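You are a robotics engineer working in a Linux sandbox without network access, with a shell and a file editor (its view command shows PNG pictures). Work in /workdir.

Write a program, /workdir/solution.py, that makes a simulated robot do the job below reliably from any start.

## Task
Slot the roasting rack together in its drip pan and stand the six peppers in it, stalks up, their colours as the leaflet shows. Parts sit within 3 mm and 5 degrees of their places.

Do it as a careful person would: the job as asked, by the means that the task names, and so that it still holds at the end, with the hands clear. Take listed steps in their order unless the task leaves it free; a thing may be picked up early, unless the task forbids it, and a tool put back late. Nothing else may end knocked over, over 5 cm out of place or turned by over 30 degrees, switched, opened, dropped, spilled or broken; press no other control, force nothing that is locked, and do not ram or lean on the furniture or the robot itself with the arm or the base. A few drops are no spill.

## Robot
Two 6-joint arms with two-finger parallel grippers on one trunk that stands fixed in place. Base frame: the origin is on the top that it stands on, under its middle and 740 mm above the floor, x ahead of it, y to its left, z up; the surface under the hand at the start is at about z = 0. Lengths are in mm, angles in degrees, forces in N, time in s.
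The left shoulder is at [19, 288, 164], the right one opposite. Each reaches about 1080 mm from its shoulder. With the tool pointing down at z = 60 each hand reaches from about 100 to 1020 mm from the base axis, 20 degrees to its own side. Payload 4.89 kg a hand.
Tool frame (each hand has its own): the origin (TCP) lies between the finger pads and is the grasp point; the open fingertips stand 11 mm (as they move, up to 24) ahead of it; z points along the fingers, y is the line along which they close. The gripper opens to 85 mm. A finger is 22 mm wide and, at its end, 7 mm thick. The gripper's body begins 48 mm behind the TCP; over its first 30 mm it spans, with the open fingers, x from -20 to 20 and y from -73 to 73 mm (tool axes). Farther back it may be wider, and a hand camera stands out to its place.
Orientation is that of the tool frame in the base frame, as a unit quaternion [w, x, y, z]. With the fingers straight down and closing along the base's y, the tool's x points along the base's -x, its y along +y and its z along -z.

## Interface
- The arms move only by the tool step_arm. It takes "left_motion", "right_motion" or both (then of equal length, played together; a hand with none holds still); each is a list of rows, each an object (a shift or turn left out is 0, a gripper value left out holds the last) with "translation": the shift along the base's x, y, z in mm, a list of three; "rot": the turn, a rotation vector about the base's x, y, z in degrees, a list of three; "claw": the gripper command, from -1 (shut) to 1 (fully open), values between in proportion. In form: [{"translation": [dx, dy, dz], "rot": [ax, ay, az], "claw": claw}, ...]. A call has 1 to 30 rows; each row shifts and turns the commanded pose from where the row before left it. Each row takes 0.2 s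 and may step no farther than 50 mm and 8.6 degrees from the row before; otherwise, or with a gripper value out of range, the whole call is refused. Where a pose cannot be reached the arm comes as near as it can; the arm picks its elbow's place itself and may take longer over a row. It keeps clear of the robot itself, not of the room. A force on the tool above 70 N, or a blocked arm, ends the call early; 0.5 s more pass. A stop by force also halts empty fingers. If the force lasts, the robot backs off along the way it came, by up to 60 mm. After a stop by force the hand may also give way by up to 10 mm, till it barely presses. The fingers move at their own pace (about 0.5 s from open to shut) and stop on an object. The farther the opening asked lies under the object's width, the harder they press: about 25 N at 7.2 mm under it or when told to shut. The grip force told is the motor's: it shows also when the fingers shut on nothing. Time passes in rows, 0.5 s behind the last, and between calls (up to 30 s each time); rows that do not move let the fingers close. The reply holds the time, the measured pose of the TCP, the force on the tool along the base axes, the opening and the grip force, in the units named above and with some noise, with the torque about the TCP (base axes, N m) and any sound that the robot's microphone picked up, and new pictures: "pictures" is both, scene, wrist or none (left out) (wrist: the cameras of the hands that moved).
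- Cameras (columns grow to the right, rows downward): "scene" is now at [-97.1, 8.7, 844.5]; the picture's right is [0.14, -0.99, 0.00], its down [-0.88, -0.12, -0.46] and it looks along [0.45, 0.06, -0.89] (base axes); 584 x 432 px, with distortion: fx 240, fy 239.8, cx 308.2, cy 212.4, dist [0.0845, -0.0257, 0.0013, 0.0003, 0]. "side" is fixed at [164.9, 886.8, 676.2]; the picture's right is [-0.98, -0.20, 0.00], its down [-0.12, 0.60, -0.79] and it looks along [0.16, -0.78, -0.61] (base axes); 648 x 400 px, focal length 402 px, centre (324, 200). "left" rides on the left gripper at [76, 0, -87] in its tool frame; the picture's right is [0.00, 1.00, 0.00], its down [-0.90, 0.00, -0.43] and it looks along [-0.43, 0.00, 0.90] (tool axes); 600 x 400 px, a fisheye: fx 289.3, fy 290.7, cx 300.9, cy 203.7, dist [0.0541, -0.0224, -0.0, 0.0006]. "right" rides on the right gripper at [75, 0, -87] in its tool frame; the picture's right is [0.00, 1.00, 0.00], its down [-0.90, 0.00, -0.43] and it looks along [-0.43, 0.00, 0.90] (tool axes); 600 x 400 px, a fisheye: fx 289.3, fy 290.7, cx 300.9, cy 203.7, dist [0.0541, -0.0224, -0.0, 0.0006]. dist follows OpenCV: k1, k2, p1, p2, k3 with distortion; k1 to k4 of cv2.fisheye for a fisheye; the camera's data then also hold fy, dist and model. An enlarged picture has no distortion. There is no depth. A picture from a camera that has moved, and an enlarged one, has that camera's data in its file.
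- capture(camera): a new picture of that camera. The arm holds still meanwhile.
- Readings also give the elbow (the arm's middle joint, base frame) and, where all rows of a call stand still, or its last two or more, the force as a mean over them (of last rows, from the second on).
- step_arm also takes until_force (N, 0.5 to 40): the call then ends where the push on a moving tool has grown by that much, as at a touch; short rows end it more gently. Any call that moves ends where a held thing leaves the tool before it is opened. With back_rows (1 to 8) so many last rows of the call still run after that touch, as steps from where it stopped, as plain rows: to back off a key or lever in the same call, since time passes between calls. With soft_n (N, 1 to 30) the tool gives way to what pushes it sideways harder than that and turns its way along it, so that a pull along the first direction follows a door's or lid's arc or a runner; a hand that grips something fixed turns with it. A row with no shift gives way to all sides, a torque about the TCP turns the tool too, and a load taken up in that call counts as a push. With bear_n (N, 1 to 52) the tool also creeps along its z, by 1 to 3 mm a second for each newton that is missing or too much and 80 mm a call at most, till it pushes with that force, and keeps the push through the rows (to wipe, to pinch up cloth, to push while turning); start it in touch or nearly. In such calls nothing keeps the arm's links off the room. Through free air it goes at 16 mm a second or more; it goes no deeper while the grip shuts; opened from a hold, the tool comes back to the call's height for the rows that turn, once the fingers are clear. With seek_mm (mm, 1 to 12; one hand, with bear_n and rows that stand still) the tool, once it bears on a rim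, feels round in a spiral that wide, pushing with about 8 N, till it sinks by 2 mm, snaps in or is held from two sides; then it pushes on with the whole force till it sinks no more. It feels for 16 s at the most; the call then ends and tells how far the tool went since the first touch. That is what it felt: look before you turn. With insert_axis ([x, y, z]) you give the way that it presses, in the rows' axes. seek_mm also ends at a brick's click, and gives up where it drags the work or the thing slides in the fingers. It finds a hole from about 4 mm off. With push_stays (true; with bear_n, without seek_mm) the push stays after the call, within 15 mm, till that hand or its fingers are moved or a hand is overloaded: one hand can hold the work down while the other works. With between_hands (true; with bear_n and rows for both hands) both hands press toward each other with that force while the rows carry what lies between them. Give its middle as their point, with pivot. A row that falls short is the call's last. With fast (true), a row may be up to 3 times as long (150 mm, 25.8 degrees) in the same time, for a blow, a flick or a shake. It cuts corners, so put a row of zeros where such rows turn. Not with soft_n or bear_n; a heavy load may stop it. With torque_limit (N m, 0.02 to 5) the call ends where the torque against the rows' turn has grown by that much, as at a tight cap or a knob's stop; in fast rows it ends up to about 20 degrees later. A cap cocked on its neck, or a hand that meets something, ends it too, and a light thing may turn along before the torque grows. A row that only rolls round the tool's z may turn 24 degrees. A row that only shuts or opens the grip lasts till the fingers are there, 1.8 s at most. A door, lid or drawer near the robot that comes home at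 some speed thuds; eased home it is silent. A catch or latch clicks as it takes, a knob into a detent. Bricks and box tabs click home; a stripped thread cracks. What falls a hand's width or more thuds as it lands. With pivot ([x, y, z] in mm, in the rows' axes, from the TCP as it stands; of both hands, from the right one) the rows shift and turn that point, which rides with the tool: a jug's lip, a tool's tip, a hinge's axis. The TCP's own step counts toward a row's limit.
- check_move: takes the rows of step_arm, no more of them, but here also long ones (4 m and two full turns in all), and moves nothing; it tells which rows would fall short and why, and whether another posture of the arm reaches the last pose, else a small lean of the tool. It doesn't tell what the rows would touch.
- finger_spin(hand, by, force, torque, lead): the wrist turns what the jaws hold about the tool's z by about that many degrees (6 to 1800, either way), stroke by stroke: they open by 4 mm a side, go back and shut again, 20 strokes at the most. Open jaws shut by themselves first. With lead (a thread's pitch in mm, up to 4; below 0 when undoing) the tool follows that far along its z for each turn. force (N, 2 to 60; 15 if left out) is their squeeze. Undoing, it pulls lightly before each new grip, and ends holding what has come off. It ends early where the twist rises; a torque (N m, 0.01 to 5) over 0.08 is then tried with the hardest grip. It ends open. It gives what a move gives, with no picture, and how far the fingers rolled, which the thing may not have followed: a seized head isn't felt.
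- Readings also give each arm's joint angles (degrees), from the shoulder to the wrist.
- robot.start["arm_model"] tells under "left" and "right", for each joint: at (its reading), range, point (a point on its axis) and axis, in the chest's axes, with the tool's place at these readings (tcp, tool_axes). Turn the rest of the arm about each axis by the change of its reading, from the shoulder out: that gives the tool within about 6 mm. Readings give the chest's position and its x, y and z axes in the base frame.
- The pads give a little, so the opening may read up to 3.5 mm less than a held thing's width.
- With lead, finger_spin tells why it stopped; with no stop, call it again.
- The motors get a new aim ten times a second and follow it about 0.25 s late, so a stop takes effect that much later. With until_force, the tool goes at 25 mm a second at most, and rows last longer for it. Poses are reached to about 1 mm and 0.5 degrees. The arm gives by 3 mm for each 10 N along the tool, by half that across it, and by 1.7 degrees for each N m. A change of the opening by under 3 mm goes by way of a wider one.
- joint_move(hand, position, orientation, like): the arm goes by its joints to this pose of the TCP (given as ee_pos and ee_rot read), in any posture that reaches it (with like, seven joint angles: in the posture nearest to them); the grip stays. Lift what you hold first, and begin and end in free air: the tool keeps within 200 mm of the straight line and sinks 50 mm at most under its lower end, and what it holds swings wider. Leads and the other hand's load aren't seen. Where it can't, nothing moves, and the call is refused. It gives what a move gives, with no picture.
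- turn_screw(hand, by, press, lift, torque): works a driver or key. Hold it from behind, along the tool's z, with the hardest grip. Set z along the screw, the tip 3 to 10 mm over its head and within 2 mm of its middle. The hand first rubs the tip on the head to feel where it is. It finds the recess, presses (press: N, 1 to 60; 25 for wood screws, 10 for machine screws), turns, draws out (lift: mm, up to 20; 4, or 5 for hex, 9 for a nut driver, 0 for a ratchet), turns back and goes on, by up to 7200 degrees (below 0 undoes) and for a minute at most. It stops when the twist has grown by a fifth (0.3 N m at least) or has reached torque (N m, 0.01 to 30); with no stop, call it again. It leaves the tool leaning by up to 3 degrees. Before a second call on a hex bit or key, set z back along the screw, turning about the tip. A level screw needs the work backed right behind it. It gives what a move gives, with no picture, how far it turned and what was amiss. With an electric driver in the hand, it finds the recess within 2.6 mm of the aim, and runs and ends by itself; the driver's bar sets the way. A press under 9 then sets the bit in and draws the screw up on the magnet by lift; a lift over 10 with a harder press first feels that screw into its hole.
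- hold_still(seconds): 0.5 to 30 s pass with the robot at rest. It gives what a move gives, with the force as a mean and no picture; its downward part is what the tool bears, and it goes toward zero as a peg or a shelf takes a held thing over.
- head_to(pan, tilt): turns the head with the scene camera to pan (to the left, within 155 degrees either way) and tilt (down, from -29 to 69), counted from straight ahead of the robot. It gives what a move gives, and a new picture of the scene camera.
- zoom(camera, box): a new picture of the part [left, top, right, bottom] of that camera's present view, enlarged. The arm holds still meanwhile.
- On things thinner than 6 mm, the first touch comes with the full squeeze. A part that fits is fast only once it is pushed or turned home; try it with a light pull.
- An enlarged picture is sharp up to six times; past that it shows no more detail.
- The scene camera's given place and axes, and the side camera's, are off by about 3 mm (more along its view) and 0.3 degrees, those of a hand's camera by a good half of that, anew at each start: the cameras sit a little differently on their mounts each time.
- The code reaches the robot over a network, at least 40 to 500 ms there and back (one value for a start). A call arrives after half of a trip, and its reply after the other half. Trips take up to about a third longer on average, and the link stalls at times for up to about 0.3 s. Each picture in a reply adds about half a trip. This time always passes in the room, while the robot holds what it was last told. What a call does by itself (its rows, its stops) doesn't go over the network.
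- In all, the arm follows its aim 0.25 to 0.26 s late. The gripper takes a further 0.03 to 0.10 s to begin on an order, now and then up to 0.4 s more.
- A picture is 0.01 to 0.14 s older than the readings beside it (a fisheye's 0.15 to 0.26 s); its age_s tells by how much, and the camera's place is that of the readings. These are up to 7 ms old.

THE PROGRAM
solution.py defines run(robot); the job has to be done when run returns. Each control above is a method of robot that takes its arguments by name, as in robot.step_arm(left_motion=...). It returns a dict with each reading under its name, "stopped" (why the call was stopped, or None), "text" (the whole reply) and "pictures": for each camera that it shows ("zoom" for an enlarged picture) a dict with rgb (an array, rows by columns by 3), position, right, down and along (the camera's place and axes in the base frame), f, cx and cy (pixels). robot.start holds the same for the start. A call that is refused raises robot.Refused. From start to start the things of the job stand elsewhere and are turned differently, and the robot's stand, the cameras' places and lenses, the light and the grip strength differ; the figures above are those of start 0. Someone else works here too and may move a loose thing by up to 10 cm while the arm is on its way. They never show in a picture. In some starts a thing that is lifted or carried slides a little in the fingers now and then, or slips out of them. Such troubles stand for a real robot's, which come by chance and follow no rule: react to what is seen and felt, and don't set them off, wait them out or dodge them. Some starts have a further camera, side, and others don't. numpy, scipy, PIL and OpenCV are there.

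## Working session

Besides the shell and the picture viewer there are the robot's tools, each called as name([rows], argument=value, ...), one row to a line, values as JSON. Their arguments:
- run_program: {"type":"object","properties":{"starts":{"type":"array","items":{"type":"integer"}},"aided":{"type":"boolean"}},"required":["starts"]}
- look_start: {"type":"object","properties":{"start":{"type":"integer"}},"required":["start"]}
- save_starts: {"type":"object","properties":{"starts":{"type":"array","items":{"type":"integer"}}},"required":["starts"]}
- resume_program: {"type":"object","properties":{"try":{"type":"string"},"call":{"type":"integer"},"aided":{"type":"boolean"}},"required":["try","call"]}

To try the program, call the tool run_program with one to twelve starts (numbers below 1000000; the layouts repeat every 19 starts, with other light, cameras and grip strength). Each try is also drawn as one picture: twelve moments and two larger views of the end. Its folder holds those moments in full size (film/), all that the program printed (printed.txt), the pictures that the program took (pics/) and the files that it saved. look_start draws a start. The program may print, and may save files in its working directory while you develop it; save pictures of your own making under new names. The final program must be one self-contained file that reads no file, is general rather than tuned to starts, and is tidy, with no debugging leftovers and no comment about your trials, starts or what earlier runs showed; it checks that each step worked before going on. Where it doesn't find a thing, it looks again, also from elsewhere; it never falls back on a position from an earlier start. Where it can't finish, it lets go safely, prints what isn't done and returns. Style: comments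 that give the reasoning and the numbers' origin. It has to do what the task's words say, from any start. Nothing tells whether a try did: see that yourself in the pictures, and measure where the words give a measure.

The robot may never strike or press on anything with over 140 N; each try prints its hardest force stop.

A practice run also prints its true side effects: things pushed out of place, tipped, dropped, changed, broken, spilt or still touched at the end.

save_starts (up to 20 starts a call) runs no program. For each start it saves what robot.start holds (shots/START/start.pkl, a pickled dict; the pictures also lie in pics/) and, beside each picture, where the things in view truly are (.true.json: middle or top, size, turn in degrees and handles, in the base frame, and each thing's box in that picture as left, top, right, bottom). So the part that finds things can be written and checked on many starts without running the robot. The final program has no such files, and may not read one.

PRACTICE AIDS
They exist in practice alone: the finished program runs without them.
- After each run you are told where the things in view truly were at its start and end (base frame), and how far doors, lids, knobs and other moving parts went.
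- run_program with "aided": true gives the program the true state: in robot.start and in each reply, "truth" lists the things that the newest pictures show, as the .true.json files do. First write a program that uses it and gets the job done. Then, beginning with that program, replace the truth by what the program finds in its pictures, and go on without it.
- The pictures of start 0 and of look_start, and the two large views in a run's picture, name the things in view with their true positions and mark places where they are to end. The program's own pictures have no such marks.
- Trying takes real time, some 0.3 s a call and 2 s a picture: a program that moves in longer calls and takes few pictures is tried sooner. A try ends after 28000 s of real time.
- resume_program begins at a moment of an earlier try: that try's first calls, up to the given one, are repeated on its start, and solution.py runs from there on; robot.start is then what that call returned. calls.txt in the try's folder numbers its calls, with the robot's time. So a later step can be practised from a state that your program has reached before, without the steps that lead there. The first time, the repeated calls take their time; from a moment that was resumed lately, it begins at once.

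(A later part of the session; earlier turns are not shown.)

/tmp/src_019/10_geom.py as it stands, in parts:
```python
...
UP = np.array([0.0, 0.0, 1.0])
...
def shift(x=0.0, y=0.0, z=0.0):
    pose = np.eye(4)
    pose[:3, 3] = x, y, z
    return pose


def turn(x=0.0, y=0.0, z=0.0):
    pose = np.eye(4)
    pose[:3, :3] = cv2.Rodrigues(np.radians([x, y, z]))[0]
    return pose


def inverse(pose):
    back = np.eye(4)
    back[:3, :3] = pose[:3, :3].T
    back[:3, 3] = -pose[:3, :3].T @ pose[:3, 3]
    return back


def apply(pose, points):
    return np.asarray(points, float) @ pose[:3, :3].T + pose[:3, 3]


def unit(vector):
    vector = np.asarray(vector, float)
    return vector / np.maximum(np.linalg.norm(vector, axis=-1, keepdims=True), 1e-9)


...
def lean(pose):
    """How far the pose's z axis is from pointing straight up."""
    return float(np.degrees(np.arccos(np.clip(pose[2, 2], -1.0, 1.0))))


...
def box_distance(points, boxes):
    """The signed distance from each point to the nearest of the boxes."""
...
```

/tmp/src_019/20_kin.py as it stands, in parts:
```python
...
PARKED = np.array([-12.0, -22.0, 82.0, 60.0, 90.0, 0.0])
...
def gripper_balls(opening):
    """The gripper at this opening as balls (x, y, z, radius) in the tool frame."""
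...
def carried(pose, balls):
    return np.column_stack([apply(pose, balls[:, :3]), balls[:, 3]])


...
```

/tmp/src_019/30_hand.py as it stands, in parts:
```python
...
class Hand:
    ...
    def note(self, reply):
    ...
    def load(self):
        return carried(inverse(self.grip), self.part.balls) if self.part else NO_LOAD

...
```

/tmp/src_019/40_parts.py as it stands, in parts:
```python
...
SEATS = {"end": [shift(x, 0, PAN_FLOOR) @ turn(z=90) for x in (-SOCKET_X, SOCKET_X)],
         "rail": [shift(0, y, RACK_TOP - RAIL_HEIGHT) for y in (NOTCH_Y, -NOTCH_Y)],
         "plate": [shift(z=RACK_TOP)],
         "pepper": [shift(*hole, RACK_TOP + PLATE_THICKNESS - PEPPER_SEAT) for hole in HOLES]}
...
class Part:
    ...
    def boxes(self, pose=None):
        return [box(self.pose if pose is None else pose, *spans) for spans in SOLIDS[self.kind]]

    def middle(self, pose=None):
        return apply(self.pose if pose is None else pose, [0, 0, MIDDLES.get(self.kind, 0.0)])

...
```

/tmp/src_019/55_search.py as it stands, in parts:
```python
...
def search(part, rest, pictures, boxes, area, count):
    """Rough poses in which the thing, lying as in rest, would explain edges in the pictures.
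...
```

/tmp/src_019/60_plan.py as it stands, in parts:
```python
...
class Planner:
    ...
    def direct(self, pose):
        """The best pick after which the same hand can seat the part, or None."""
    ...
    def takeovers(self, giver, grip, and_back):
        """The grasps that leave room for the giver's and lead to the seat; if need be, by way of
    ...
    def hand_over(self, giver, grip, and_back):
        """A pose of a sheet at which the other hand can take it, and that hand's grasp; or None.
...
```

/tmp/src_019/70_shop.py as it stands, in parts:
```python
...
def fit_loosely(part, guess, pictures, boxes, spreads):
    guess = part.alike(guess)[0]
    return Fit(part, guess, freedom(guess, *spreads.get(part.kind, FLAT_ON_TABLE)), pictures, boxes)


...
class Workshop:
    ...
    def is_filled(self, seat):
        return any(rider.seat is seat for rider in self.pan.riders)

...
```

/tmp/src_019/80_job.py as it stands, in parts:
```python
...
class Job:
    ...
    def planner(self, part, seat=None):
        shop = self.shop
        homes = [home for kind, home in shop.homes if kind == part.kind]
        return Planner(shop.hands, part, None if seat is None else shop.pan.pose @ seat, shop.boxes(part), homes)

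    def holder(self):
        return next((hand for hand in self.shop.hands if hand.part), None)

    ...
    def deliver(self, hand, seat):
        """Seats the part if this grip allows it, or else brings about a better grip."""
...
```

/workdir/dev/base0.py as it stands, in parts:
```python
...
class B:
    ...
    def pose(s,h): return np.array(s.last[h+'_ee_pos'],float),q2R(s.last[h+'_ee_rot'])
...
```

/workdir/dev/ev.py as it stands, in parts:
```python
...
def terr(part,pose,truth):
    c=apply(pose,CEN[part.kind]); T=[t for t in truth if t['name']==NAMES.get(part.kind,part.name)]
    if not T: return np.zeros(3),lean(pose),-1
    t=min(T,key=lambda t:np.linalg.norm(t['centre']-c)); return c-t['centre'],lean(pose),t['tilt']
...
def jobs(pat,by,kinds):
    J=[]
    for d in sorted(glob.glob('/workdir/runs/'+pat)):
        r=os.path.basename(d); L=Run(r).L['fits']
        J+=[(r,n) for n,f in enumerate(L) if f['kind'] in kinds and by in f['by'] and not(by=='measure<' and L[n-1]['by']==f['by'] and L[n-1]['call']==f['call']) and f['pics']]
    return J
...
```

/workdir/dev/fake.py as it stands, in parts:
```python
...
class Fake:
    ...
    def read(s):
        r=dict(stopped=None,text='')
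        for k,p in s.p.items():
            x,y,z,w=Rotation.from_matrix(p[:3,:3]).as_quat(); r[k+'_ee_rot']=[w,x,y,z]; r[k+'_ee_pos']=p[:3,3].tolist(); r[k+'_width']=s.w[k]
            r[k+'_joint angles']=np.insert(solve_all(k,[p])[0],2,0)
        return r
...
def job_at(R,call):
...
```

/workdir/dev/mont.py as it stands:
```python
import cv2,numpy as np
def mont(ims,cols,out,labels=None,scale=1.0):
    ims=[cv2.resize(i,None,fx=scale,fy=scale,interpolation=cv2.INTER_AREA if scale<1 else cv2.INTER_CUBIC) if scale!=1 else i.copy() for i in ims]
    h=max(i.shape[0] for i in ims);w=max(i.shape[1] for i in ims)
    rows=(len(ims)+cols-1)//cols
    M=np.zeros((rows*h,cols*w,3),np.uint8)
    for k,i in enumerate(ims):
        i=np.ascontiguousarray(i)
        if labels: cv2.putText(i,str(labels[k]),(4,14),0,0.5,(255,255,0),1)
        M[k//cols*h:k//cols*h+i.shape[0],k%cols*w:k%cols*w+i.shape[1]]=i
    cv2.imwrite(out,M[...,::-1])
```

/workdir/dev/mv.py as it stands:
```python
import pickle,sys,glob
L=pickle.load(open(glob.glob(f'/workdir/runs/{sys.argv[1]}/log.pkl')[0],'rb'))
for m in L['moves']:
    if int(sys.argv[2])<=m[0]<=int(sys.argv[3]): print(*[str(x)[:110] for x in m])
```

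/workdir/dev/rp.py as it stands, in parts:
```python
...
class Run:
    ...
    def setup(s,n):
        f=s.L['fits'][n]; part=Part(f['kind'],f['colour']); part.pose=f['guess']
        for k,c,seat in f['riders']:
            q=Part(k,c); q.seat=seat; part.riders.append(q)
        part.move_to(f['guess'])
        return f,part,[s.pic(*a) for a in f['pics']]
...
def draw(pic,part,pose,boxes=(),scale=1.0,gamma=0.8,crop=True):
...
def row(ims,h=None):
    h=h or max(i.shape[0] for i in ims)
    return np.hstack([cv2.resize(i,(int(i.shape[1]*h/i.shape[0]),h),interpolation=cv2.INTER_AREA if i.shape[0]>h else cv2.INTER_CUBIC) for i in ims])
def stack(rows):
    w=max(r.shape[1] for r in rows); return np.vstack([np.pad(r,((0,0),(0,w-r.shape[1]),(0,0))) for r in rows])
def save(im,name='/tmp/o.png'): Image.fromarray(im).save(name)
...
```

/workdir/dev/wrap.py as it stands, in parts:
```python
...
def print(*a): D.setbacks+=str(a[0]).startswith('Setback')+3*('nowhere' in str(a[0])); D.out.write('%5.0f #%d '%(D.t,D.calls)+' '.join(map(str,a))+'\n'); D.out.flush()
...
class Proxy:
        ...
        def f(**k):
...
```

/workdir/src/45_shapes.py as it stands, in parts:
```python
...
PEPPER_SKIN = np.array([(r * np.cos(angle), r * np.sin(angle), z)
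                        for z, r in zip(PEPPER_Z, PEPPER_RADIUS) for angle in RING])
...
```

```bash
cd /workdir && python3 - <<'E'
import pickle,numpy as np
L=pickle.load(open('runs/019_start113/log.pkl','rb')); last=None
for p in L['pics']:
    for t in p['truth']:
        if t['name']=='drip pan' and p['call']>180: print(p['call'],t['centre'],t['yaw'],end=' | ')
E
echo; python3 dev/mv.py 019_start113 236 276 | cut -c1-200
```

```text
183 [237.0, 188.0, 13.0] -180.0 | 184 [237.0, 188.0, 13.0] -180.0 | 189 [237.0, 188.0, 13.0] -180.0 | 190 [237.0, 188.0, 13.0] -180.0 | 196 [237.0, 188.0, 13.0] -180.0 | 197 [237.0, 188.0, 13.0] -180.0 | 209 [237.0, 188.0, 13.0] -180.0 | 213 [237.0, 188.0, 13.0] -180.0 | 217 [237.0, 188.0, 13.0] -180.0 | 221 [237.0, 188.0, 13.0] -180.0 | 226 [237.0, 188.0, 13.0] -180.0 | 230 [237.0, 188.0, 13.0] -180.0 | 237 [237.0, 188.0, 13.0] -180.0 | 238 [237.0, 188.0, 13.0] -180.0 | 275 [237.0, 177.0, 13.0] 177.0 | 280 [237.0, 177.0, 13.0] 177.0 | 284 [237.0, 177.0, 13.0] 177.0 | 288 [237.0, 177.0, 13.0] 177.0 | 292 [237.0, 177.0, 13.0] 177.0 | 296 [237.0, 177.0, 13.0] 177.0 | 300 [237.0, 177.0, 13.0] 177.0 | 301 [237.0, 177.0, 13.0] 177.0 | 317 [237.0, 177.0, 13.0] 177.0 | 318 [237.0, 177.0, 13.0] 177.0 | 328 [237.0, 177.0, 13.0] 177.0 | 329 [237.0, 177.0, 13.0] 177.0 | 333 [237.0, 177.0, 13.0] 177.0 | 334 [237.0, 177.0, 13.0] 177.0 | 345 [237.0, 177.0, 13.0] 177.0 | 346 [237.0, 177.0, 13.0] 177.0 | 358 [237.0, 177.0, 13.0] 177.0 | 359 [237.0, 177.0, 13.0] 177.0 | 363 [237.0, 177.0, 13.0] 177.0 | 364 [237.0, 177.0, 13.0] 177.0 | 381 [237.0, 177.0, 13.0] 177.0 | 382 [237.0, 177.0, 13.0] 177.0 | 400 [237.0, 177.0, 13.0] 177.0 | 404 [237.0, 177.0, 13.0] 177.0 | 408 [237.0, 177.0, 13.0] 177.0 | 
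236 561.0 right 2 None [261.5, 386.4, 85.6] 45.1 [0.0, 1.0, -0.8] None [-12.2, -21.9, 0.0, 81.7, 59.5, 89.8, -0.2] [66.7, 52.7, 0.0, 51.2, 104.3, 90.0, 154.3]
239 563.3 right 2 None [263.1, 386.8, 91.9] 45.1 [-1.0, -0.5, 0.7] None [-12.3, -21.9, 0.0, 81.7, 59.5, 89.8, -0.2] [66.3, 52.6, 0.0, 50.4, 103.3, 89.0, 153.9]
240 565.9 right 9 8.0 [262.9, 386.4, 65.8] 45.1 [0.7, 0.7, 0.2] None [-12.2, -21.9, 0.0, 81.7, 59.5, 89.8, -0.2] [66.3, 53.7, 0.0, 52.3, 106.2, 89.0, 153.9]
241 567.8 right 6 8.0 [262.4, 386.7, 49.6] 45.1 [0.0, -0.5, 0.0] None [-12.2, -21.9, 0.0, 81.7, 59.5, 89.8, -0.2] [66.5, 54.8, 0.0, 52.7, 107.3, 89.4, 154.0]
242 569.1 right 3 8.0 [263.5, 386.8, 41.6] 45.1 [0.0, -0.9, 1.1] None [-12.2, -21.9, 0.0, 81.7, 59.5, 89.8, -0.2] [66.4, 55.2, 0.0, 52.9, 108.0, 89.4, 154.0]
243 571.9 right 10 4.0 [263.2, 386.3, 32.5] 45.1 [-0.5, -0.4, 0.9] None [-12.2, -21.9, 0.0, 81.7, 59.5, 89.8, -0.2] [66.4, 55.6, 0.0, 53.6, 109.1, 89.4, 154.0]
244 573.6 right 4 None [263.8, 386.5, 33.7] 31.0 [1.2, -0.8, 2.8] None [-12.2, -21.9, 0.0, 81.7, 59.5, 89.8, -0.2] [66.4, 55.6, 0.0, 53.6, 109.2, 89.6, 154.0]
245 575.8 right 7 None [263.2, 385.9, 87.4] 31.0 [0.6, 0.3, -0.4] None [-12.2, -21.9, 0.0, 81.7, 59.5, 89.8, -0.2] [66.4, 52.9, 0.0, 50.3, 103.1, 89.5, 154.0]
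247 582.5 right 26 None [367.9, 364.7, 119.3] 31.0 [0.9, -0.6, 0.3] None [-12.2, -21.9, 0.0, 81.7, 59.5, 89.8, -0.2] [50.3, 45.4, 0.0, 88.6, 179.8, 57.4, 93.0]
248 614.2 right 5 15.0 [368.0, 364.7, 144.5] 30.6 [-0.1, 0.3, -1.5] None [-12.2, -21.9, 0.0, 81.7, 59.5, 89.8, -0.2] [50.3, 43.1, 0.0, 88.2, 177.1, 57.4, 93.0]
249 616.0 right 5 15.0 [367.8, 364.4, 169.0] 30.6 [0.1, 0.1, -0.9] None [-12.2, -21.9, 0.0, 81.7, 59.5, 89.8, -0.2] [50.3, 41.0, 0.0, 87.8, 174.5, 57.4, 93.0]
251 619.0 right 7 None [367.3, 364.2, 119.4] 30.6 [-0.4, -0.3, 0.5] None [-12.2, -21.9, 0.0, 81.7, 59.5, 89.8, -0.2] [50.3, 45.4, 0.0, 88.7, 179.8, 57.4, 93.0]
252 650.7 right 5 15.0 [367.6, 364.8, 144.3] 30.6 [0.4, -0.2, -0.5] None [-12.2, -21.9, 0.0, 81.7, 59.5, 89.8, -0.2] [50.3, 43.1, 0.0, 88.3, 177.1, 57.4, 93.0]
253 652.5 right 5 15.0 [367.8, 364.4, 169.3] 30.6 [-1.3, -0.5, -0.7] None [-12.2, -21.9, 0.0, 81.7, 59.5, 89.8, -0.2] [50.3, 40.9, 0.0, 87.8, 174.4, 57.4, 93.0]
255 655.6 right 8 None [367.9, 364.9, 119.5] 30.6 [-0.2, -0.1, -0.2] None [-12.2, -21.9, 0.0, 81.7, 59.5, 89.8, -0.2] [50.3, 45.4, 0.0, 88.6, 179.7, 57.4, 93.0]
256 687.3 right 5 15.0 [367.9, 365.1, 143.7] 30.6 [-0.3, -0.4, -0.4] None [-12.2, -21.9, 0.0, 81.7, 59.5, 89.8, -0.2] [50.3, 43.2, 0.0, 88.2, 177.2, 57.4, 93.0]
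257 689.1 right 5 15.0 [367.9, 365.1, 169.2] 30.6 [0.6, 0.4, -0.8] None [-12.2, -21.9, 0.0, 81.7, 59.5, 89.8, -0.2] [50.3, 41.0, 0.0, 87.7, 174.4, 57.4, 93.0]
259 692.1 right 7 None [367.9, 364.7, 119.2] 30.6 [-0.3, -0.2, -1.7] None [-12.2, -21.9, 0.0, 81.7, 59.5, 89.8, -0.2] [50.3, 45.4, 0.0, 88.6, 179.7, 57.4, 93.0]
260 723.9 right 5 15.0 [368.3, 364.0, 144.0] 30.6 [0.1, 0.6, -0.8] None [-12.2, -21.9, 0.0, 81.7, 59.5, 89.8, -0.2] [50.2, 43.1, 0.0, 88.4, 177.2, 57.4, 92.9]
261 725.7 right 5 15.0 [368.2, 364.0, 168.9] 30.6 [0.1, -0.8, -1.1] None [-12.2, -21.9, 0.0, 81.7, 59.5, 89.8, -0.2] [50.2, 40.9, 0.0, 87.8, 174.4, 57.4, 92.9]
262 732.5 right 30 4.0 [368.5, 364.1, 109.5] 30.6 [0.4, 0.2, -1.1] None [-12.2, -21.9, 0.0, 81.7, 59.5, 89.8, -0.2] [50.2, 46.3, 0.0, 88.7, 180.7, 57.4, 93.0]
263 739.3 right 30 4.0 [368.1, 364.7, 49.5] 30.6 [0.7, 0.0, -0.7] None [-12.2, -21.9, 0.0, 81.7, 59.5, 89.8, -0.2] [50.3, 52.4, 0.0, 88.4, 186.5, 57.4, 93.0]
264 741.7 right 9 4.0 [370.4, 365.6, 45.6] 30.6 [-0.3, 0.3, 0.1] stopped in row 9 (right hand): the arm was blocked (forearm on something outside); the commanded pose is now t [-12.3, -21.9, 0.0, 81.7
265 743.5 right 4 None [370.1, 364.9, 44.3] 35.1 [-0.5, 0.6, 0.3] None [-12.2, -21.9, 0.0, 81.7, 59.5, 89.8, -0.2] [50.2, 53.2, 0.0, 88.1, 187.7, 57.3, 92.9]
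266 745.0 right 4 None [370.1, 365.0, 44.6] 38.0 [0.4, 0.7, 1.2] None [-12.2, -21.9, 0.0, 81.7, 59.5, 89.8, -0.2] [50.2, 53.2, 0.0, 88.1, 187.7, 57.2, 92.9]
267 747.0 right 6 None [371.8, 325.9, 73.6] 37.8 [1.2, 5.2, 0.8] None [-12.2, -21.9, 0.0, 81.7, 59.5, 89.8, -0.2] [47.8, 46.9, 0.0, 95.5, 187.6, 55.7, 91.0]
269 755.0 right 30 None [362.4, -348.4, 511.8] 38.1 [0.4, -0.4, 0.4] None [-12.2, -21.9, 0.0, 81.7, 59.5, 89.8, -0.2] [-12.1, -21.9, 0.0, 81.9, 59.9, 90.1, 0.3]
270 755.9 right 1 None [362.5, -348.3, 511.8] 38.1 [-0.3, -0.3, 1.3] None [-12.2, -21.9, 0.0, 81.7, 59.5, 89.8, -0.2] [-12.1, -21.9, 0.0, 81.9, 59.9, 90.1, 0.4]
271 757.7 right 4 None [362.5, -348.3, 511.7] 85.4 [-0.1, 0.1, -0.2] None [-12.2, -21.9, 0.0, 81.7, 59.5, 89.8, -0.2] [-12.1, -21.9, 0.0, 81.9, 59.9, 90.1, 0.4]
273 762.0 left 15 None [363.9, 424.0, 153.6] 84.9 [0.0, -0.6, -0.3] None [-25.6, -13.5, 0.0, 128.0, 96.1, 91.5, -5.3] [-12.1, -21.9, 0.0, 81.9, 59.9, 90.1, 0.4]
274 763.1 left 2 None [363.9, 424.0, 153.6] 84.9 [-1.0, -0.9, 0.4] None [-25.6, -13.5, 0.0, 128.0, 96.1, 91.5, -5.3] [-12.1, -21.9, 0.0, 82.0, 59.9, 90.1, 0.4]
```

```bash
cd /workdir && sed -n 276,284p runs/019_start109/calls.txt | cut -c1-250; cat > /tmp/a.py <<'E'
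exec(open('/workdir/dev/fake.py').read())
for r,c in (('019_start109',277),('019_start113',372)):
    R=Run(r); job,F=job_at(R,c); s=job.shop; h=job.holder(); part=h.part
    for hh in s.hands: hh.note(F.read())
    F.w['left']=24; s.hands[0].opening=24
    print(r,h.side,part.middle(),lean(part.pose),h.grip[:3,2],apply(h.grip,[0,0,14]))
    seat=[q for q in SEATS['rail'] if not s.is_filled(q)][0]
    try: job.deliver(h,seat)
    except Stop: pass
    for side,P in F.trace:
        pp=P['right']@inverse(h.grip); B=carried(pp,part.balls); G=carried(P['left'],gripper_balls(85))
        print(side,P[side][:3,3].round(),'lefthand-rail %.0f'%(box_distance(G[:,:3],part.boxes(pp))-G[:,3]).min(),'rail-room %.0f low %.0f lean %.0f'%(box_distance(B[:,:3],s.boxes(part)).min(),B[:,2].min(),lean(pp))) if side=='right' or P['left'][2,3]<260 else 0
E
python3 /tmp/a.py | head -90
```

```text
276 498.9 s step_arm
277 500.7 s step_arm
278 500.9 s check_move
279 507.4 s step_arm
280 508.8 s step_arm
281 509.9 s check_move
282 514.9 s step_arm
283 516.2 s check_move
284 520.0 s step_arm
019_start109 right [214.92 302.42 137.81] 34.825224780991256 [-0.5  -0.   -0.87] [ 5.19  0.   19.49]
left [143. 269. 207.] lefthand-rail 40 rail-room 64 low 83 lean 35
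left [147. 267. 214.] lefthand-rail 42 rail-room 64 low 83 lean 35
left [153. 264. 223.] lefthand-rail 44 rail-room 64 low 83 lean 35
left [159. 261. 233.] lefthand-rail 48 rail-room 64 low 83 lean 35
left [166. 259. 243.] lefthand-rail 52 rail-room 64 low 83 lean 35
left [173. 257. 253.] lefthand-rail 58 rail-room 64 low 83 lean 35
right [236. 302. 155.] lefthand-rail 367 rail-room 74 low 94 lean 34
right [240. 307. 170.] lefthand-rail 352 rail-room 91 low 112 lean 33
right [247. 314. 192.] lefthand-rail 328 rail-room 115 low 138 lean 33
right [252. 321. 215.] lefthand-rail 304 rail-room 140 low 166 lean 32
right [258. 327. 239.] lefthand-rail 277 rail-room 166 low 194 lean 33
right [263. 332. 265.] lefthand-rail 250 rail-room 180 low 224 lean 33
right [270. 322. 249.] lefthand-rail 262 rail-room 164 low 208 lean 30
right [277. 311. 234.] lefthand-rail 275 rail-room 149 low 193 lean 26
right [285. 300. 219.] lefthand-rail 288 rail-room 136 low 178 lean 23
right [291. 288. 205.] lefthand-rail 302 rail-room 123 low 164 lean 20
right [298. 276. 190.] lefthand-rail 315 rail-room 105 low 151 lean 16
right [302. 264. 175.] lefthand-rail 331 rail-room 83 low 137 lean 13
right [302. 252. 159.] lefthand-rail 348 rail-room 63 low 123 lean 9
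right [302. 242. 147.] lefthand-rail 362 rail-room 49 low 113 lean 6
right [303. 234. 138.] lefthand-rail 371 rail-room 41 low 106 lean 3
right [303. 226. 129.] lefthand-rail 381 rail-room 34 low 99 lean 1
right [303. 224. 127.] lefthand-rail 384 rail-room 32 low 97 lean 0
right [303. 224. 127.] lefthand-rail 384 rail-room 32 low 97 lean 0
right [303. 224. 127.] lefthand-rail 384 rail-room 32 low 97 lean 0
right [303. 224. 127.] lefthand-rail 384 rail-room 32 low 97 lean 0
left [401. 382. 258.] lefthand-rail 201 rail-room 32 low 97 lean 0
left [395. 381. 229.] lefthand-rail 183 rail-room 32 low 97 lean 0
left [388. 380. 207.] lefthand-rail 171 rail-room 32 low 97 lean 0
left [382. 377. 192.] lefthand-rail 162 rail-room 32 low 97 lean 0
left [378. 375. 181.] lefthand-rail 156 rail-room 32 low 97 lean 0
left [375. 374. 176.] lefthand-rail 153 rail-room 32 low 97 lean 0
left [375. 374. 176.] lefthand-rail 153 rail-room 32 low 97 lean 0
left [375. 374. 176.] lefthand-rail 153 rail-room 32 low 97 lean 0
left [375. 374. 176.] lefthand-rail 153 rail-room 32 low 97 lean 0
left [375. 374. 176.] lefthand-rail 153 rail-room 32 low 97 lean 0
left [375. 374. 176.] lefthand-rail 153 rail-room 32 low 97 lean 0
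left [375. 374. 176.] lefthand-rail 153 rail-room 32 low 97 lean 0
left [375. 374. 176.] lefthand-rail 153 rail-room 32 low 97 lean 0
left [375. 374. 176.] lefthand-rail 153 rail-room 32 low 97 lean 0
left [375. 374. 176.] lefthand-rail 153 rail-room 32 low 97 lean 0
right [303. 224. 127.] lefthand-rail 153 rail-room 32 low 97 lean 0
right [303. 224. 127.] lefthand-rail 153 rail-room 32 low 97 lean 0
019_start113 right [298.67 404.51 142.07] 47.40977217156325 [ 0.  0. -1.] [30.    0.   15.38]
left [321. 451. 187.] lefthand-rail 58 rail-room 63 low 77 lean 47
left [326. 452. 195.] lefthand-rail 65 rail-room 63 low 77 lean 47
left [333. 453. 205.] lefthand-rail 75 rail-room 63 low 77 lean 47
left [339. 453. 216.] lefthand-rail 85 rail-room 63 low 77 lean 47
left [346. 452. 228.] lefthand-rail 94 rail-room 63 low 77 lean 47
left [352. 451. 240.] lefthand-rail 103 rail-room 63 low 77 lean 47
left [358. 449. 253.] lefthand-rail 112 rail-room 63 low 77 lean 47
right [324. 385. 133.] lefthand-rail 328 rail-room 62 low 76 lean 45
right [321. 379. 130.] lefthand-rail 338 rail-room 63 low 74 lean 42
right [316. 371. 125.] lefthand-rail 351 rail-room 62 low 72 lean 38
right [311. 362. 121.] lefthand-rail 363 rail-room 61 low 71 lean 34
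right [306. 350. 118.] lefthand-rail 374 rail-room 61 low 71 lean 30
right [301. 338. 115.] lefthand-rail 382 rail-room 63 low 71 lean 26
right [296. 326. 114.] lefthand-rail 389 rail-room 68 low 73 lean 22
right [291. 313. 114.] lefthand-rail 390 rail-room 56 low 75 lean 18
right [286. 300. 114.] lefthand-rail 390 rail-room 43 low 78 lean 15
right [281. 286. 115.] lefthand-rail 388 rail-room 32 low 82 lean 11
right [277. 273. 117.] lefthand-rail 386 rail-room 26 low 85 lean 8
right [274. 262. 119.] lefthand-rail 383 rail-room 25 low 89 lean 5
right [271. 253. 121.] lefthand-rail 381 rail-room 27 low 92 lean 3
right [269. 247. 123.] lefthand-rail 379 rail-room 30 low 95 lean 1
right [268. 242. 124.] lefthand-rail 378 rail-room 31 low 96 lean 0
right [268. 242. 124.] lefthand-rail 378 rail-room 31 low 96 lean 0
right [268. 242. 124.] lefthand-rail 378 rail-room 31 low 96 lean 0
right [268. 242. 124.] lefthand-rail 378 rail-room 31 low 96 lean 0
right [268. 242. 124.] lefthand-rail 174 rail-room 31 low 96 lean 0
right [268. 242. 124.] lefthand-rail 174 rail-room 31 low 96 lean 0
```

```bash
cd /workdir && cat > /tmp/a.py <<'E'
exec(open('/workdir/dev/rp.py').read().split("if __name__")[0])
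rows=[]
for r,n in (('019_start109',194),('019_start109',197),('019_start109',153)):
    R=Run(r); f,part,pics=R.setup(n)
    rows.append(row([draw(p,part,f['pose'],f['boxes'],1.5,crop=False) for p in pics],520))
save(stack(rows))
E
python3 /tmp/a.py
```

```text
(no output)
```

View /tmp/o.png

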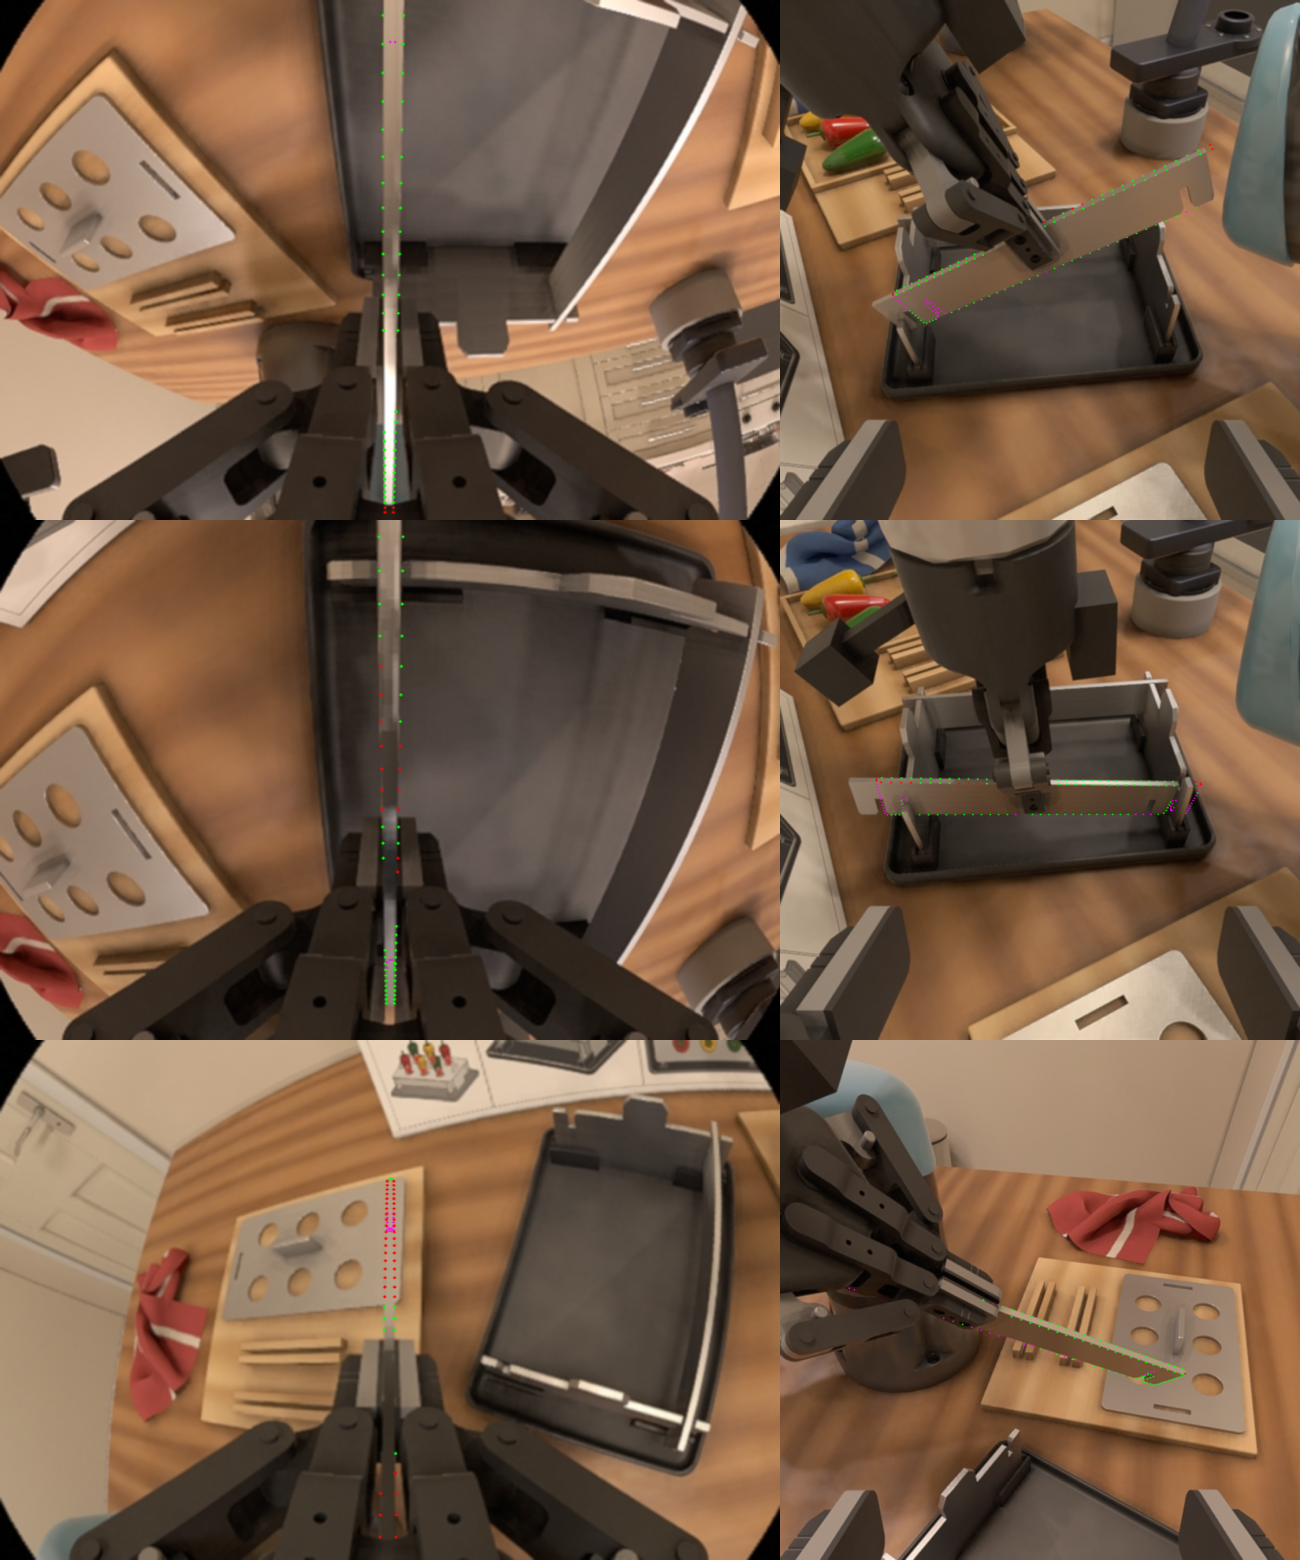

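```bash
cd /workdir && python3 - <<'E'
import glob,re
for d in sorted(glob.glob('runs/019_start*')):
    L=open(d+'/log.txt').read().split('\n')
    for i,l in enumerate(L):
        m=re.search(r'sits (\w+) pepper.*lean([\d.]+)/(\d+)',l)
        if m and 'accept' in L[i+1] and int(m[3])>=2:
            k=[x for x in L[i-6:i] if 'measure' in x or 'creep' in x or 'lower' in x]
            print(d[-3:],m[1],'final',m[2],m[3],'|',' | '.join(re.sub(r'.*(measure \w+ pepper|creep|lower)','',x).strip() for x in k)[:170])
E
```

```text
102 yellow final 0.6 2 | s0.63 n66 moved[ 0.7 -0.2 -0.4] 1.1deg err[-0.3  0.3 -2.2] yaw0.0 lean1.2/1 | False [-0.0 -0.5  0.5] [-0.3 -0.1  0.1] | True height 7.4 w=31.7
102 red final 1.4 2 | s0.69 n101 moved[-1.1  3.9 -1.4] 0.6deg err[-1.7  0.1 -0.8] yaw0.0 lean0.7/1 | False [-0.2 -0.6 -0.2] [-0.2 -0.3  0.1] | True height 6.8 w=31.2
103 yellow final 3.6 5 | s0.61 n64 moved[-0.6 -1.5  2.3] 1.7deg err[-0.1 -0.9  0.9] yaw0.0 lean1.5/1 | False [-0.2 -0.7 -0.5] [ 0.3 -0.2  0.3] | True height 6.5 w=31.6
106 green final 1.0 3 | False [0.1 0.0 0.6] [ 0.1 -0.0 -0.3] | s0.57 n51 moved[0.8 1.3 5.3] 1.5deg !!err[ 0.2 -1.0  3.0] yaw0.0 lean1.4/5 | False [-0.1  0.2  0.0] [-0.1 -0.1  0.1] | True height 
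107 yellow final 1.8 3 | False [-0.0  0.4  0.5] [0.2 0.0 0.0] | s0.65 n45 moved[ 1.6 -0.0  0.6] 2.0deg err[ 0.4  0.7 -0.1] yaw0.0 lean2.1/2 | False [ 1.5 -0.1 -0.2] [0.1 0.6 0.0] | True height 6.
107 yellow final 0.3 2 | s0.63 n107 moved[-1.5 -0.5 -0.2] 4.9deg err[ 1.2  0.1 -0.8] yaw0.0 lean4.8/5 | False [ 1.2  0.4 -0.4] [0.2 0.1 0.3] | True height 6.6 w=31.1
107 green final 0.7 2 | False [-0.7 -0.5 -0.2] [-0.1 -0.2  0.1] | s0.58 n47 moved[ 0.5 -0.0  2.7] 1.3deg err[ 0.3  0.8 -0.1] yaw0.0 lean1.0/1 | False [ 0.7  0.4 -0.7] [ 0.3  0.1 -0.0] | True hei
108 yellow final 0.3 2 | False [-0.4 -0.3  0.2] [0.0 0.2 0.4] | s0.68 n101 moved[-1.9 -0.4 -0.9] 1.1deg err[ 0.0  0.7 -0.1] yaw0.0 lean1.1/1 | False [-0.7  0.2 -0.1] [-0.2 -0.1  0.3] | True heigh
108 red final 1.4 2 | s0.71 n49 moved[-0.6 -0.1  2.4] 0.4deg err[-0.5  0.1 -1.0] yaw0.0 lean0.4/1 | False [0.0 0.4 0.3] [-0.4 -0.2 -0.1] | True height 7.3 w=31.0
111 yellow final 3.1 3 | False [ 1.2 -0.7 -0.0] [ 0.2 -0.1  0.4] | s0.72 n98 moved[-0.1 -0.3  0.9] 0.7deg err[1.3 1.8 0.3] yaw0.0 lean0.8/1 | False [-0.6 -0.3 -0.2] [-0.1 -0.1  0.1] | True height
111 red final 0.9 4 | s0.62 n50 moved[-0.8 -0.9  3.1] 1.2deg err[-0.6 -0.1  1.2] yaw0.0 lean1.4/2 | False [-0.4  0.3 -0.5] [-0.1 -0.5 -0.1] | True height 6.5 w=31.5
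111 green final 1.8 2 | False [0.9 0.3 0.7] [-0.1  0.4 -0.0] | s0.68 n49 moved[0.2 0.7 2.4] 0.3deg err[-0.1  0.3  0.4] yaw0.0 lean0.2/1 | False [-1.1 -0.5  0.4] [-0.0  0.1 -0.1] | True height 7.
115 yellow final 0.4 2 | s0.68 n104 moved[ 0.7 -1.9  2.7] 0.6deg err[ 0.0 -0.8 -0.1] yaw0.0 lean0.7/1 | False [-0.6 -0.6 -0.3] [0.0 0.0 0.0] | True height 6.7 w=31.3
```

```bash
cd /workdir && python3 - <<'E'
import pickle,glob,numpy as np
np.set_printoptions(precision=1,suppress=True)
for d in sorted(glob.glob('runs/01[89]_start*')):
    l=[x for x in open(d+'/log.txt') if 'FINAL' in x]
    if l: print(d[-7:],' '.join(w for w in __import__('re').findall(r'(?:end|rail|hole)\[[^]]*\]/\d+',l[0].replace('  ',' '))))
E
python3 - <<'E'
exec(open('/workdir/dev/ev.py').read().split("if __name__=='__main__':\n    res")[0])
J=jobs('019_start*','sits<',['pepper']); res=mp.Pool(2).map(one,J)
for ins in (0,1):
    X=[(x[12],x[11]) for x,(r,n) in zip(res,J) if (len(Run(r).L['fits'][n]['pics'])==3)==ins]
    for t in range(6): print(ins,t,np.round(sorted(l for tt,l in X if tt==t),1))
E
```

```text
_start4 end[-95 -1 46]/0 rail[ 0 54 49]/0 end[95 0 46]/0 rail[ 0 -55 49]/0 hole[ 0 0 79]/0
_start5 end[95 0 46]/0 rail[ 0 53 49]/0 end[-95 -1 46]/0 rail[ 0 -55 49]/0 hole[ 0 -1 79]/0
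_start6 end[95 -1 46]/0 rail[ 0 -53 49]/0 end[-95  1 46]/0 rail[ 0 54 49]/0 hole[ 0 1 79]/0
tart102 end[-95  1 46]/0 rail[ 1 55 49]/0 end[95 0 46]/0 rail[ 0 -53 49]/0 hole[ 0 1 79]/0
tart103 end[-95 -1 46]/0 rail[ -1 -55 49]/0 end[95 -1 46]/0 rail[ 0 52 49]/0 hole[ 1 -2 79]/0
tart105 end[-95 -1 46]/0 rail[ 0 54 49]/0 end[95 1 46]/0 rail[ 0 -53 49]/0 hole[-1 0 79]/0
tart106 end[-95  1 46]/0 rail[ 0 54 49]/0 end[95 0 46]/0 rail[ 0 -54 49]/0 hole[ 0 0 79]/0
tart107 end[95 1 46]/0 rail[ 0 -53 49]/0 end[-95  2 46]/0 rail[ 1 55 49]/0 hole[ 1 2 79]/0
tart108 end[-95  0 46]/0 rail[ 0 -55 49]/0 end[95 -1 46]/0 rail[ 0 53 49]/0 hole[ 0 -2 79]/0
tart109 end[95 1 46]/0 rail[ 0 55 49]/0 end[-95 -1 46]/0 rail[ 0 -54 49]/0 hole[ 0 1 79]/0
tart110 end[95 1 46]/0 rail[ -1 -53 49]/0 end[-96  0 46]/0 rail[-1 54 49]/0 hole[-1 1 79]/0
tart111 end[-95  0 46]/0 rail[ 0 55 49]/0 end[95 1 46]/0 rail[ 0 -53 49]/0 hole[-1 1 79]/0
tart112 end[-95  0 46]/0 rail[ 0 -54 49]/0 end[95 0 46]/0 rail[ 1 54 49]/0 hole[ 0 0 79]/0
tart113 end[95 -1 46]/0 rail[ 18 -289  26]/0 end[-95  1 46]/0 rail[ 0 54 49]/0 hole[-137 -338  24]/0
tart115 end[95 0 46]/0 rail[ 0 -53 49]/0 end[-95  1 46]/0 rail[ 0 55 49]/0 hole[ 0 1 79]/0
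0 0 [0.3 0.4 0.5 0.6 0.6 0.7 0.7 0.7 0.7 0.8 0.8 0.9 1.  1.  1.5]
0 1 [0.2 0.2 0.3 0.4 0.4 0.4 0.4 0.5 0.5 0.5 0.5 0.5 0.5 0.6 0.6 0.7 0.8 0.8 0.8 0.9 1.  1.1 1.1 1.1 1.2 1.2 1.3 1.3 1.4 1.4 1.5 1.5 1.7 1.7 2.  2.3 2.4]
0 2 [0.2 0.3 0.4 0.6 0.9 1.3 1.5 1.7]
0 3 [1.3 1.6 3.4]
0 4 [1.8]
0 5 [3.5]
1 0 [0.2 0.2 0.2 0.3 0.4 0.5 0.6 0.7 0.7 0.8 0.8 0.8 1.  1.  1.2]
1 1 [0.2 0.3 0.3 0.3 0.4 0.4 0.4 0.4 0.5 0.5 0.5 0.5 0.5 0.5 0.7 0.7 0.8 0.8 0.8 0.8 0.9 0.9 0.9 0.9 1.  1.1 1.1 1.1 1.1 1.2 1.2 1.2 1.3 1.3 1.3 1.3 1.5 1.5]
1 2 [0.5 0.6 0.9 0.9 0.9 1.  1.1 1.3 1.6]
1 3 [2.3 2.7]
1 4 []
1 5 [3.7]
```

```bash
cd /workdir && cat > /tmp/a.py <<'E'
exec(open('/workdir/dev/fake.py').read())
import cProfile,pstats
R=Run('019_start113'); print([s['call'] for s in R.L['states']])
job,F=job_at(R,264); s=job.shop
st=[x for x in R.L['states'] if x['call']<=309][-1]
job,F=job_at(R,300); s=job.shop
for h in s.hands: h.part=None; h.joints=PARKED.copy()
part=[p for p in s.pieces if p.kind=='rail' and p.seat is None][0]
part.pose=R.L['fits'][178]['pose']
seat=[q for q in SEATS['rail'] if not s.is_filled(q)][0]
pl=job.planner(part,seat); t=time.process_time()
picks=list(itertools.islice(pl.picks(part.pose),40)); print(len(picks),time.process_time()-t)
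print(pl.direct(part.pose),time.process_time()-t)
pr=cProfile.Profile(); pr.enable()
for p in picks[:6]:
    t=time.process_time(); n=len(list(itertools.islice(pl.takeovers(p.hand,p.grasp.pose,False),16))); t1=time.process_time()
    r=pl.hand_over(p.hand,p.grasp.pose,False)
    print(p.hand.side,round(p.cost),p.grasp.pose[:3,3].round(),p.grasp.pose[:3,2].round(1),n,'%.1f %.1f'%(t1-t,time.process_time()-t1),r and (r[0][:3,3].round(),r[1].cost))
pr.disable(); pstats.Stats(pr).sort_stats('cumtime').print_stats(14)
E
python3 /tmp/a.py | cut -c1-150
```

```text
[74, 86, 109, 123, 147, 155, 166, 190, 203, 205, 245, 249, 253, 257, 261, 267, 309, 319, 335, 349, 372, 393]
40 1.46273953
None 6.423109860999999
left 27 [-1. 16. 15.] [ 0. -1.  0.] 16 0.9 0.5 (array([302., 411., 129.]), np.float64(27.0))
right 27 [-1. 16. 15.] [ 0. -1.  0.] 16 1.4 0.5 (array([384., 389., 129.]), np.float64(27.0))
left 27 [-1. 16. 15.] [ 0. -1.  0.] 16 0.1 0.5 (array([302., 411., 129.]), np.float64(27.0))
right 27 [-1. 16. 15.] [ 0. -1.  0.] 16 0.1 0.5 (array([384., 389., 129.]), np.float64(27.0))
left 35 [-20.  18.  15.] [ 0. -1.  0.] 16 0.9 0.4 (array([301., 410., 128.]), np.float64(16.612054376375863))
right 35 [-20.  18.  15.] [ 0. -1.  0.] 16 1.2 0.8 (array([290., 390., 193.]), np.float64(16.612054376375863))
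         891071 function calls (891017 primitive calls) in 7.954 seconds

   Ordered by: cumulative time
   List reduced from 216 to 14 due to restriction <14>

   ncalls  tottime  percall  cumtime  percall filename:lineno(function)
      114    0.012    0.000    4.915    0.043 /workdir/src/60_plan.py:178(takeovers)
      429    0.028    0.000    4.279    0.010 /workdir/src/30_hand.py:150(reaches)
      277    0.016    0.000    4.017    0.015 /workdir/src/60_plan.py:106(placing)
      301    0.023    0.000    3.364    0.011 /workdir/src/30_hand.py:141(clearance)
        6    0.023    0.004    3.227    0.538 /workdir/src/60_plan.py:197(hand_over)
     4771    1.585    0.000    2.864    0.001 /workdir/src/20_kin.py:92(segment_distance)
      313    0.203    0.001    2.538    0.008 /workdir/src/20_kin.py:148(body_clearance)
      301    0.653    0.002    2.271    0.008 /workdir/src/20_kin.py:175(room_clearance)
    78468    1.633    0.000    1.633    0.000 {method 'reduce' of 'numpy.ufunc' objects}
      667    0.615    0.001    1.428    0.002 /workdir/src/10_geom.py:110(box_distance)
     2831    0.045    0.000    0.887    0.000 /workdir/src/60_plan.py:76(side_by_side)
      614    0.282    0.000    0.827    0.001 /workdir/src/20_kin.py:37(skeleton)
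    28479    0.040    0.000    0.728    0.000 {method 'sum' of 'numpy.ndarray' objects}
```

```bash
cd /workdir && cat > /tmp/a.py <<'E'
exec(open('/workdir/dev/ev.py').read().split("if __name__=='__main__':\n    res")[0])
def two(a):
    r,n=a; R=Run(r); f,part,pics=R.setup(n); truth=[t for p in pics for t in p.truth]; out=[]
    g=f['guess']; m=part.middle(g)
    g=shift(m[0],m[1],23.7)@turn(z=np.degrees(np.arctan2(g[1,2],g[0,2])))@turn(y=83.4)@shift(z=-47.5)
    for sp in (((.6,3,3),(5,1,0)),):
        F=fit_loosely(part,g,pics,f['boxes'],{'pepper':sp}); e,l,t=terr(part,F.pose,truth)
        out.append([e@unit(g[:3,2]*[1,1,0]),e@unit(np.cross(UP,g[:3,2])),e[2],F.support])
    return part.name,out
S0=PEPPER_SKIN.copy()
for sh in (0,.25,.5):
    r=np.hypot(S0[:,0],S0[:,1]); PEPPER_SKIN[:,:2]=S0[:,:2]*((r-sh*(r>1))/r)[:,None]
    print('shrink',sh)
    J=jobs('019_start*','<take',['pepper']); res=mp.Pool(2).map(two,J)
    for name in sorted({r[0] for r in res}):
        X=np.array([r[1] for r in res if r[0]==name]); print('  take',name,X[:,0].mean(0),X[:,0].std(0),X[:,0,3].min().round(2))
    for by in ('measure<','sits<'):
        X=mp.Pool(2).map(one,jobs('019_start1[01][0-7]',by,['pepper'])); S=[x[7] for x in X]; E=np.array([x[10] for x in X])
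        print('  ',by,'support min %.2f med %.2f'%(min(S),np.median(S)),'err mean',E.mean(0),'sd',E.std(0),'lean rms %.2f'%np.sqrt(np.mean([(x[11]-x[12])**2 for x in X])))
E
python3 /tmp/a.py
```

```text
shrink 0
  take green pepper [-2.4   0.09 -1.12  0.53] [0.75 0.37 0.21 0.04] 0.46
  take red pepper [-0.87  0.12 -0.91  0.59] [1.15 0.6  0.2  0.08] 0.45
  take yellow pepper [-1.09  0.11 -0.82  0.59] [0.88 0.51 0.26 0.03] 0.51
   measure< support min 0.52 med 0.68 err mean [ 0.02  0.14 -0.59] sd [0.73 0.73 0.61] lean rms 0.89
   sits< support min 0.57 med 0.75 err mean [-0.07  0.06 -0.9 ] sd [0.6  0.55 0.45] lean rms 0.77
shrink 0.25
  take green pepper [-1.11  0.08 -0.62  0.56] [0.85 0.35 0.25 0.04] 0.49
  take red pepper [-0.3   0.04 -0.59  0.65] [0.63 0.62 0.34 0.07] 0.52
  take yellow pepper [-0.19  0.11 -0.31  0.61] [0.48 0.52 0.33 0.06] 0.54
   measure< support min 0.52 med 0.70 err mean [-0.04  0.   -0.02] sd [0.71 0.7  0.61] lean rms 0.70
   sits< support min 0.58 med 0.72 err mean [-0.12  0.06 -0.3 ] sd [0.62 0.56 0.43] lean rms 0.77
shrink 0.5
  take green pepper [ 0.21  0.08 -0.11  0.56] [0.92 0.36 0.27 0.03] 0.5
  take red pepper [ 0.51  0.02 -0.1   0.67] [0.97 0.62 0.43 0.08] 0.57
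  take yellow pepper [0.7  0.11 0.22 0.6 ] [0.79 0.52 0.35 0.07] 0.52
   measure< support min 0.46 med 0.67 err mean [-0.11 -0.15  0.5 ] sd [0.78 0.79 1.12] lean rms 1.07
   sits< support min 0.52 med 0.64 err mean [-0.14  0.08  0.29] sd [0.63 0.57 0.46] lean rms 0.78
```

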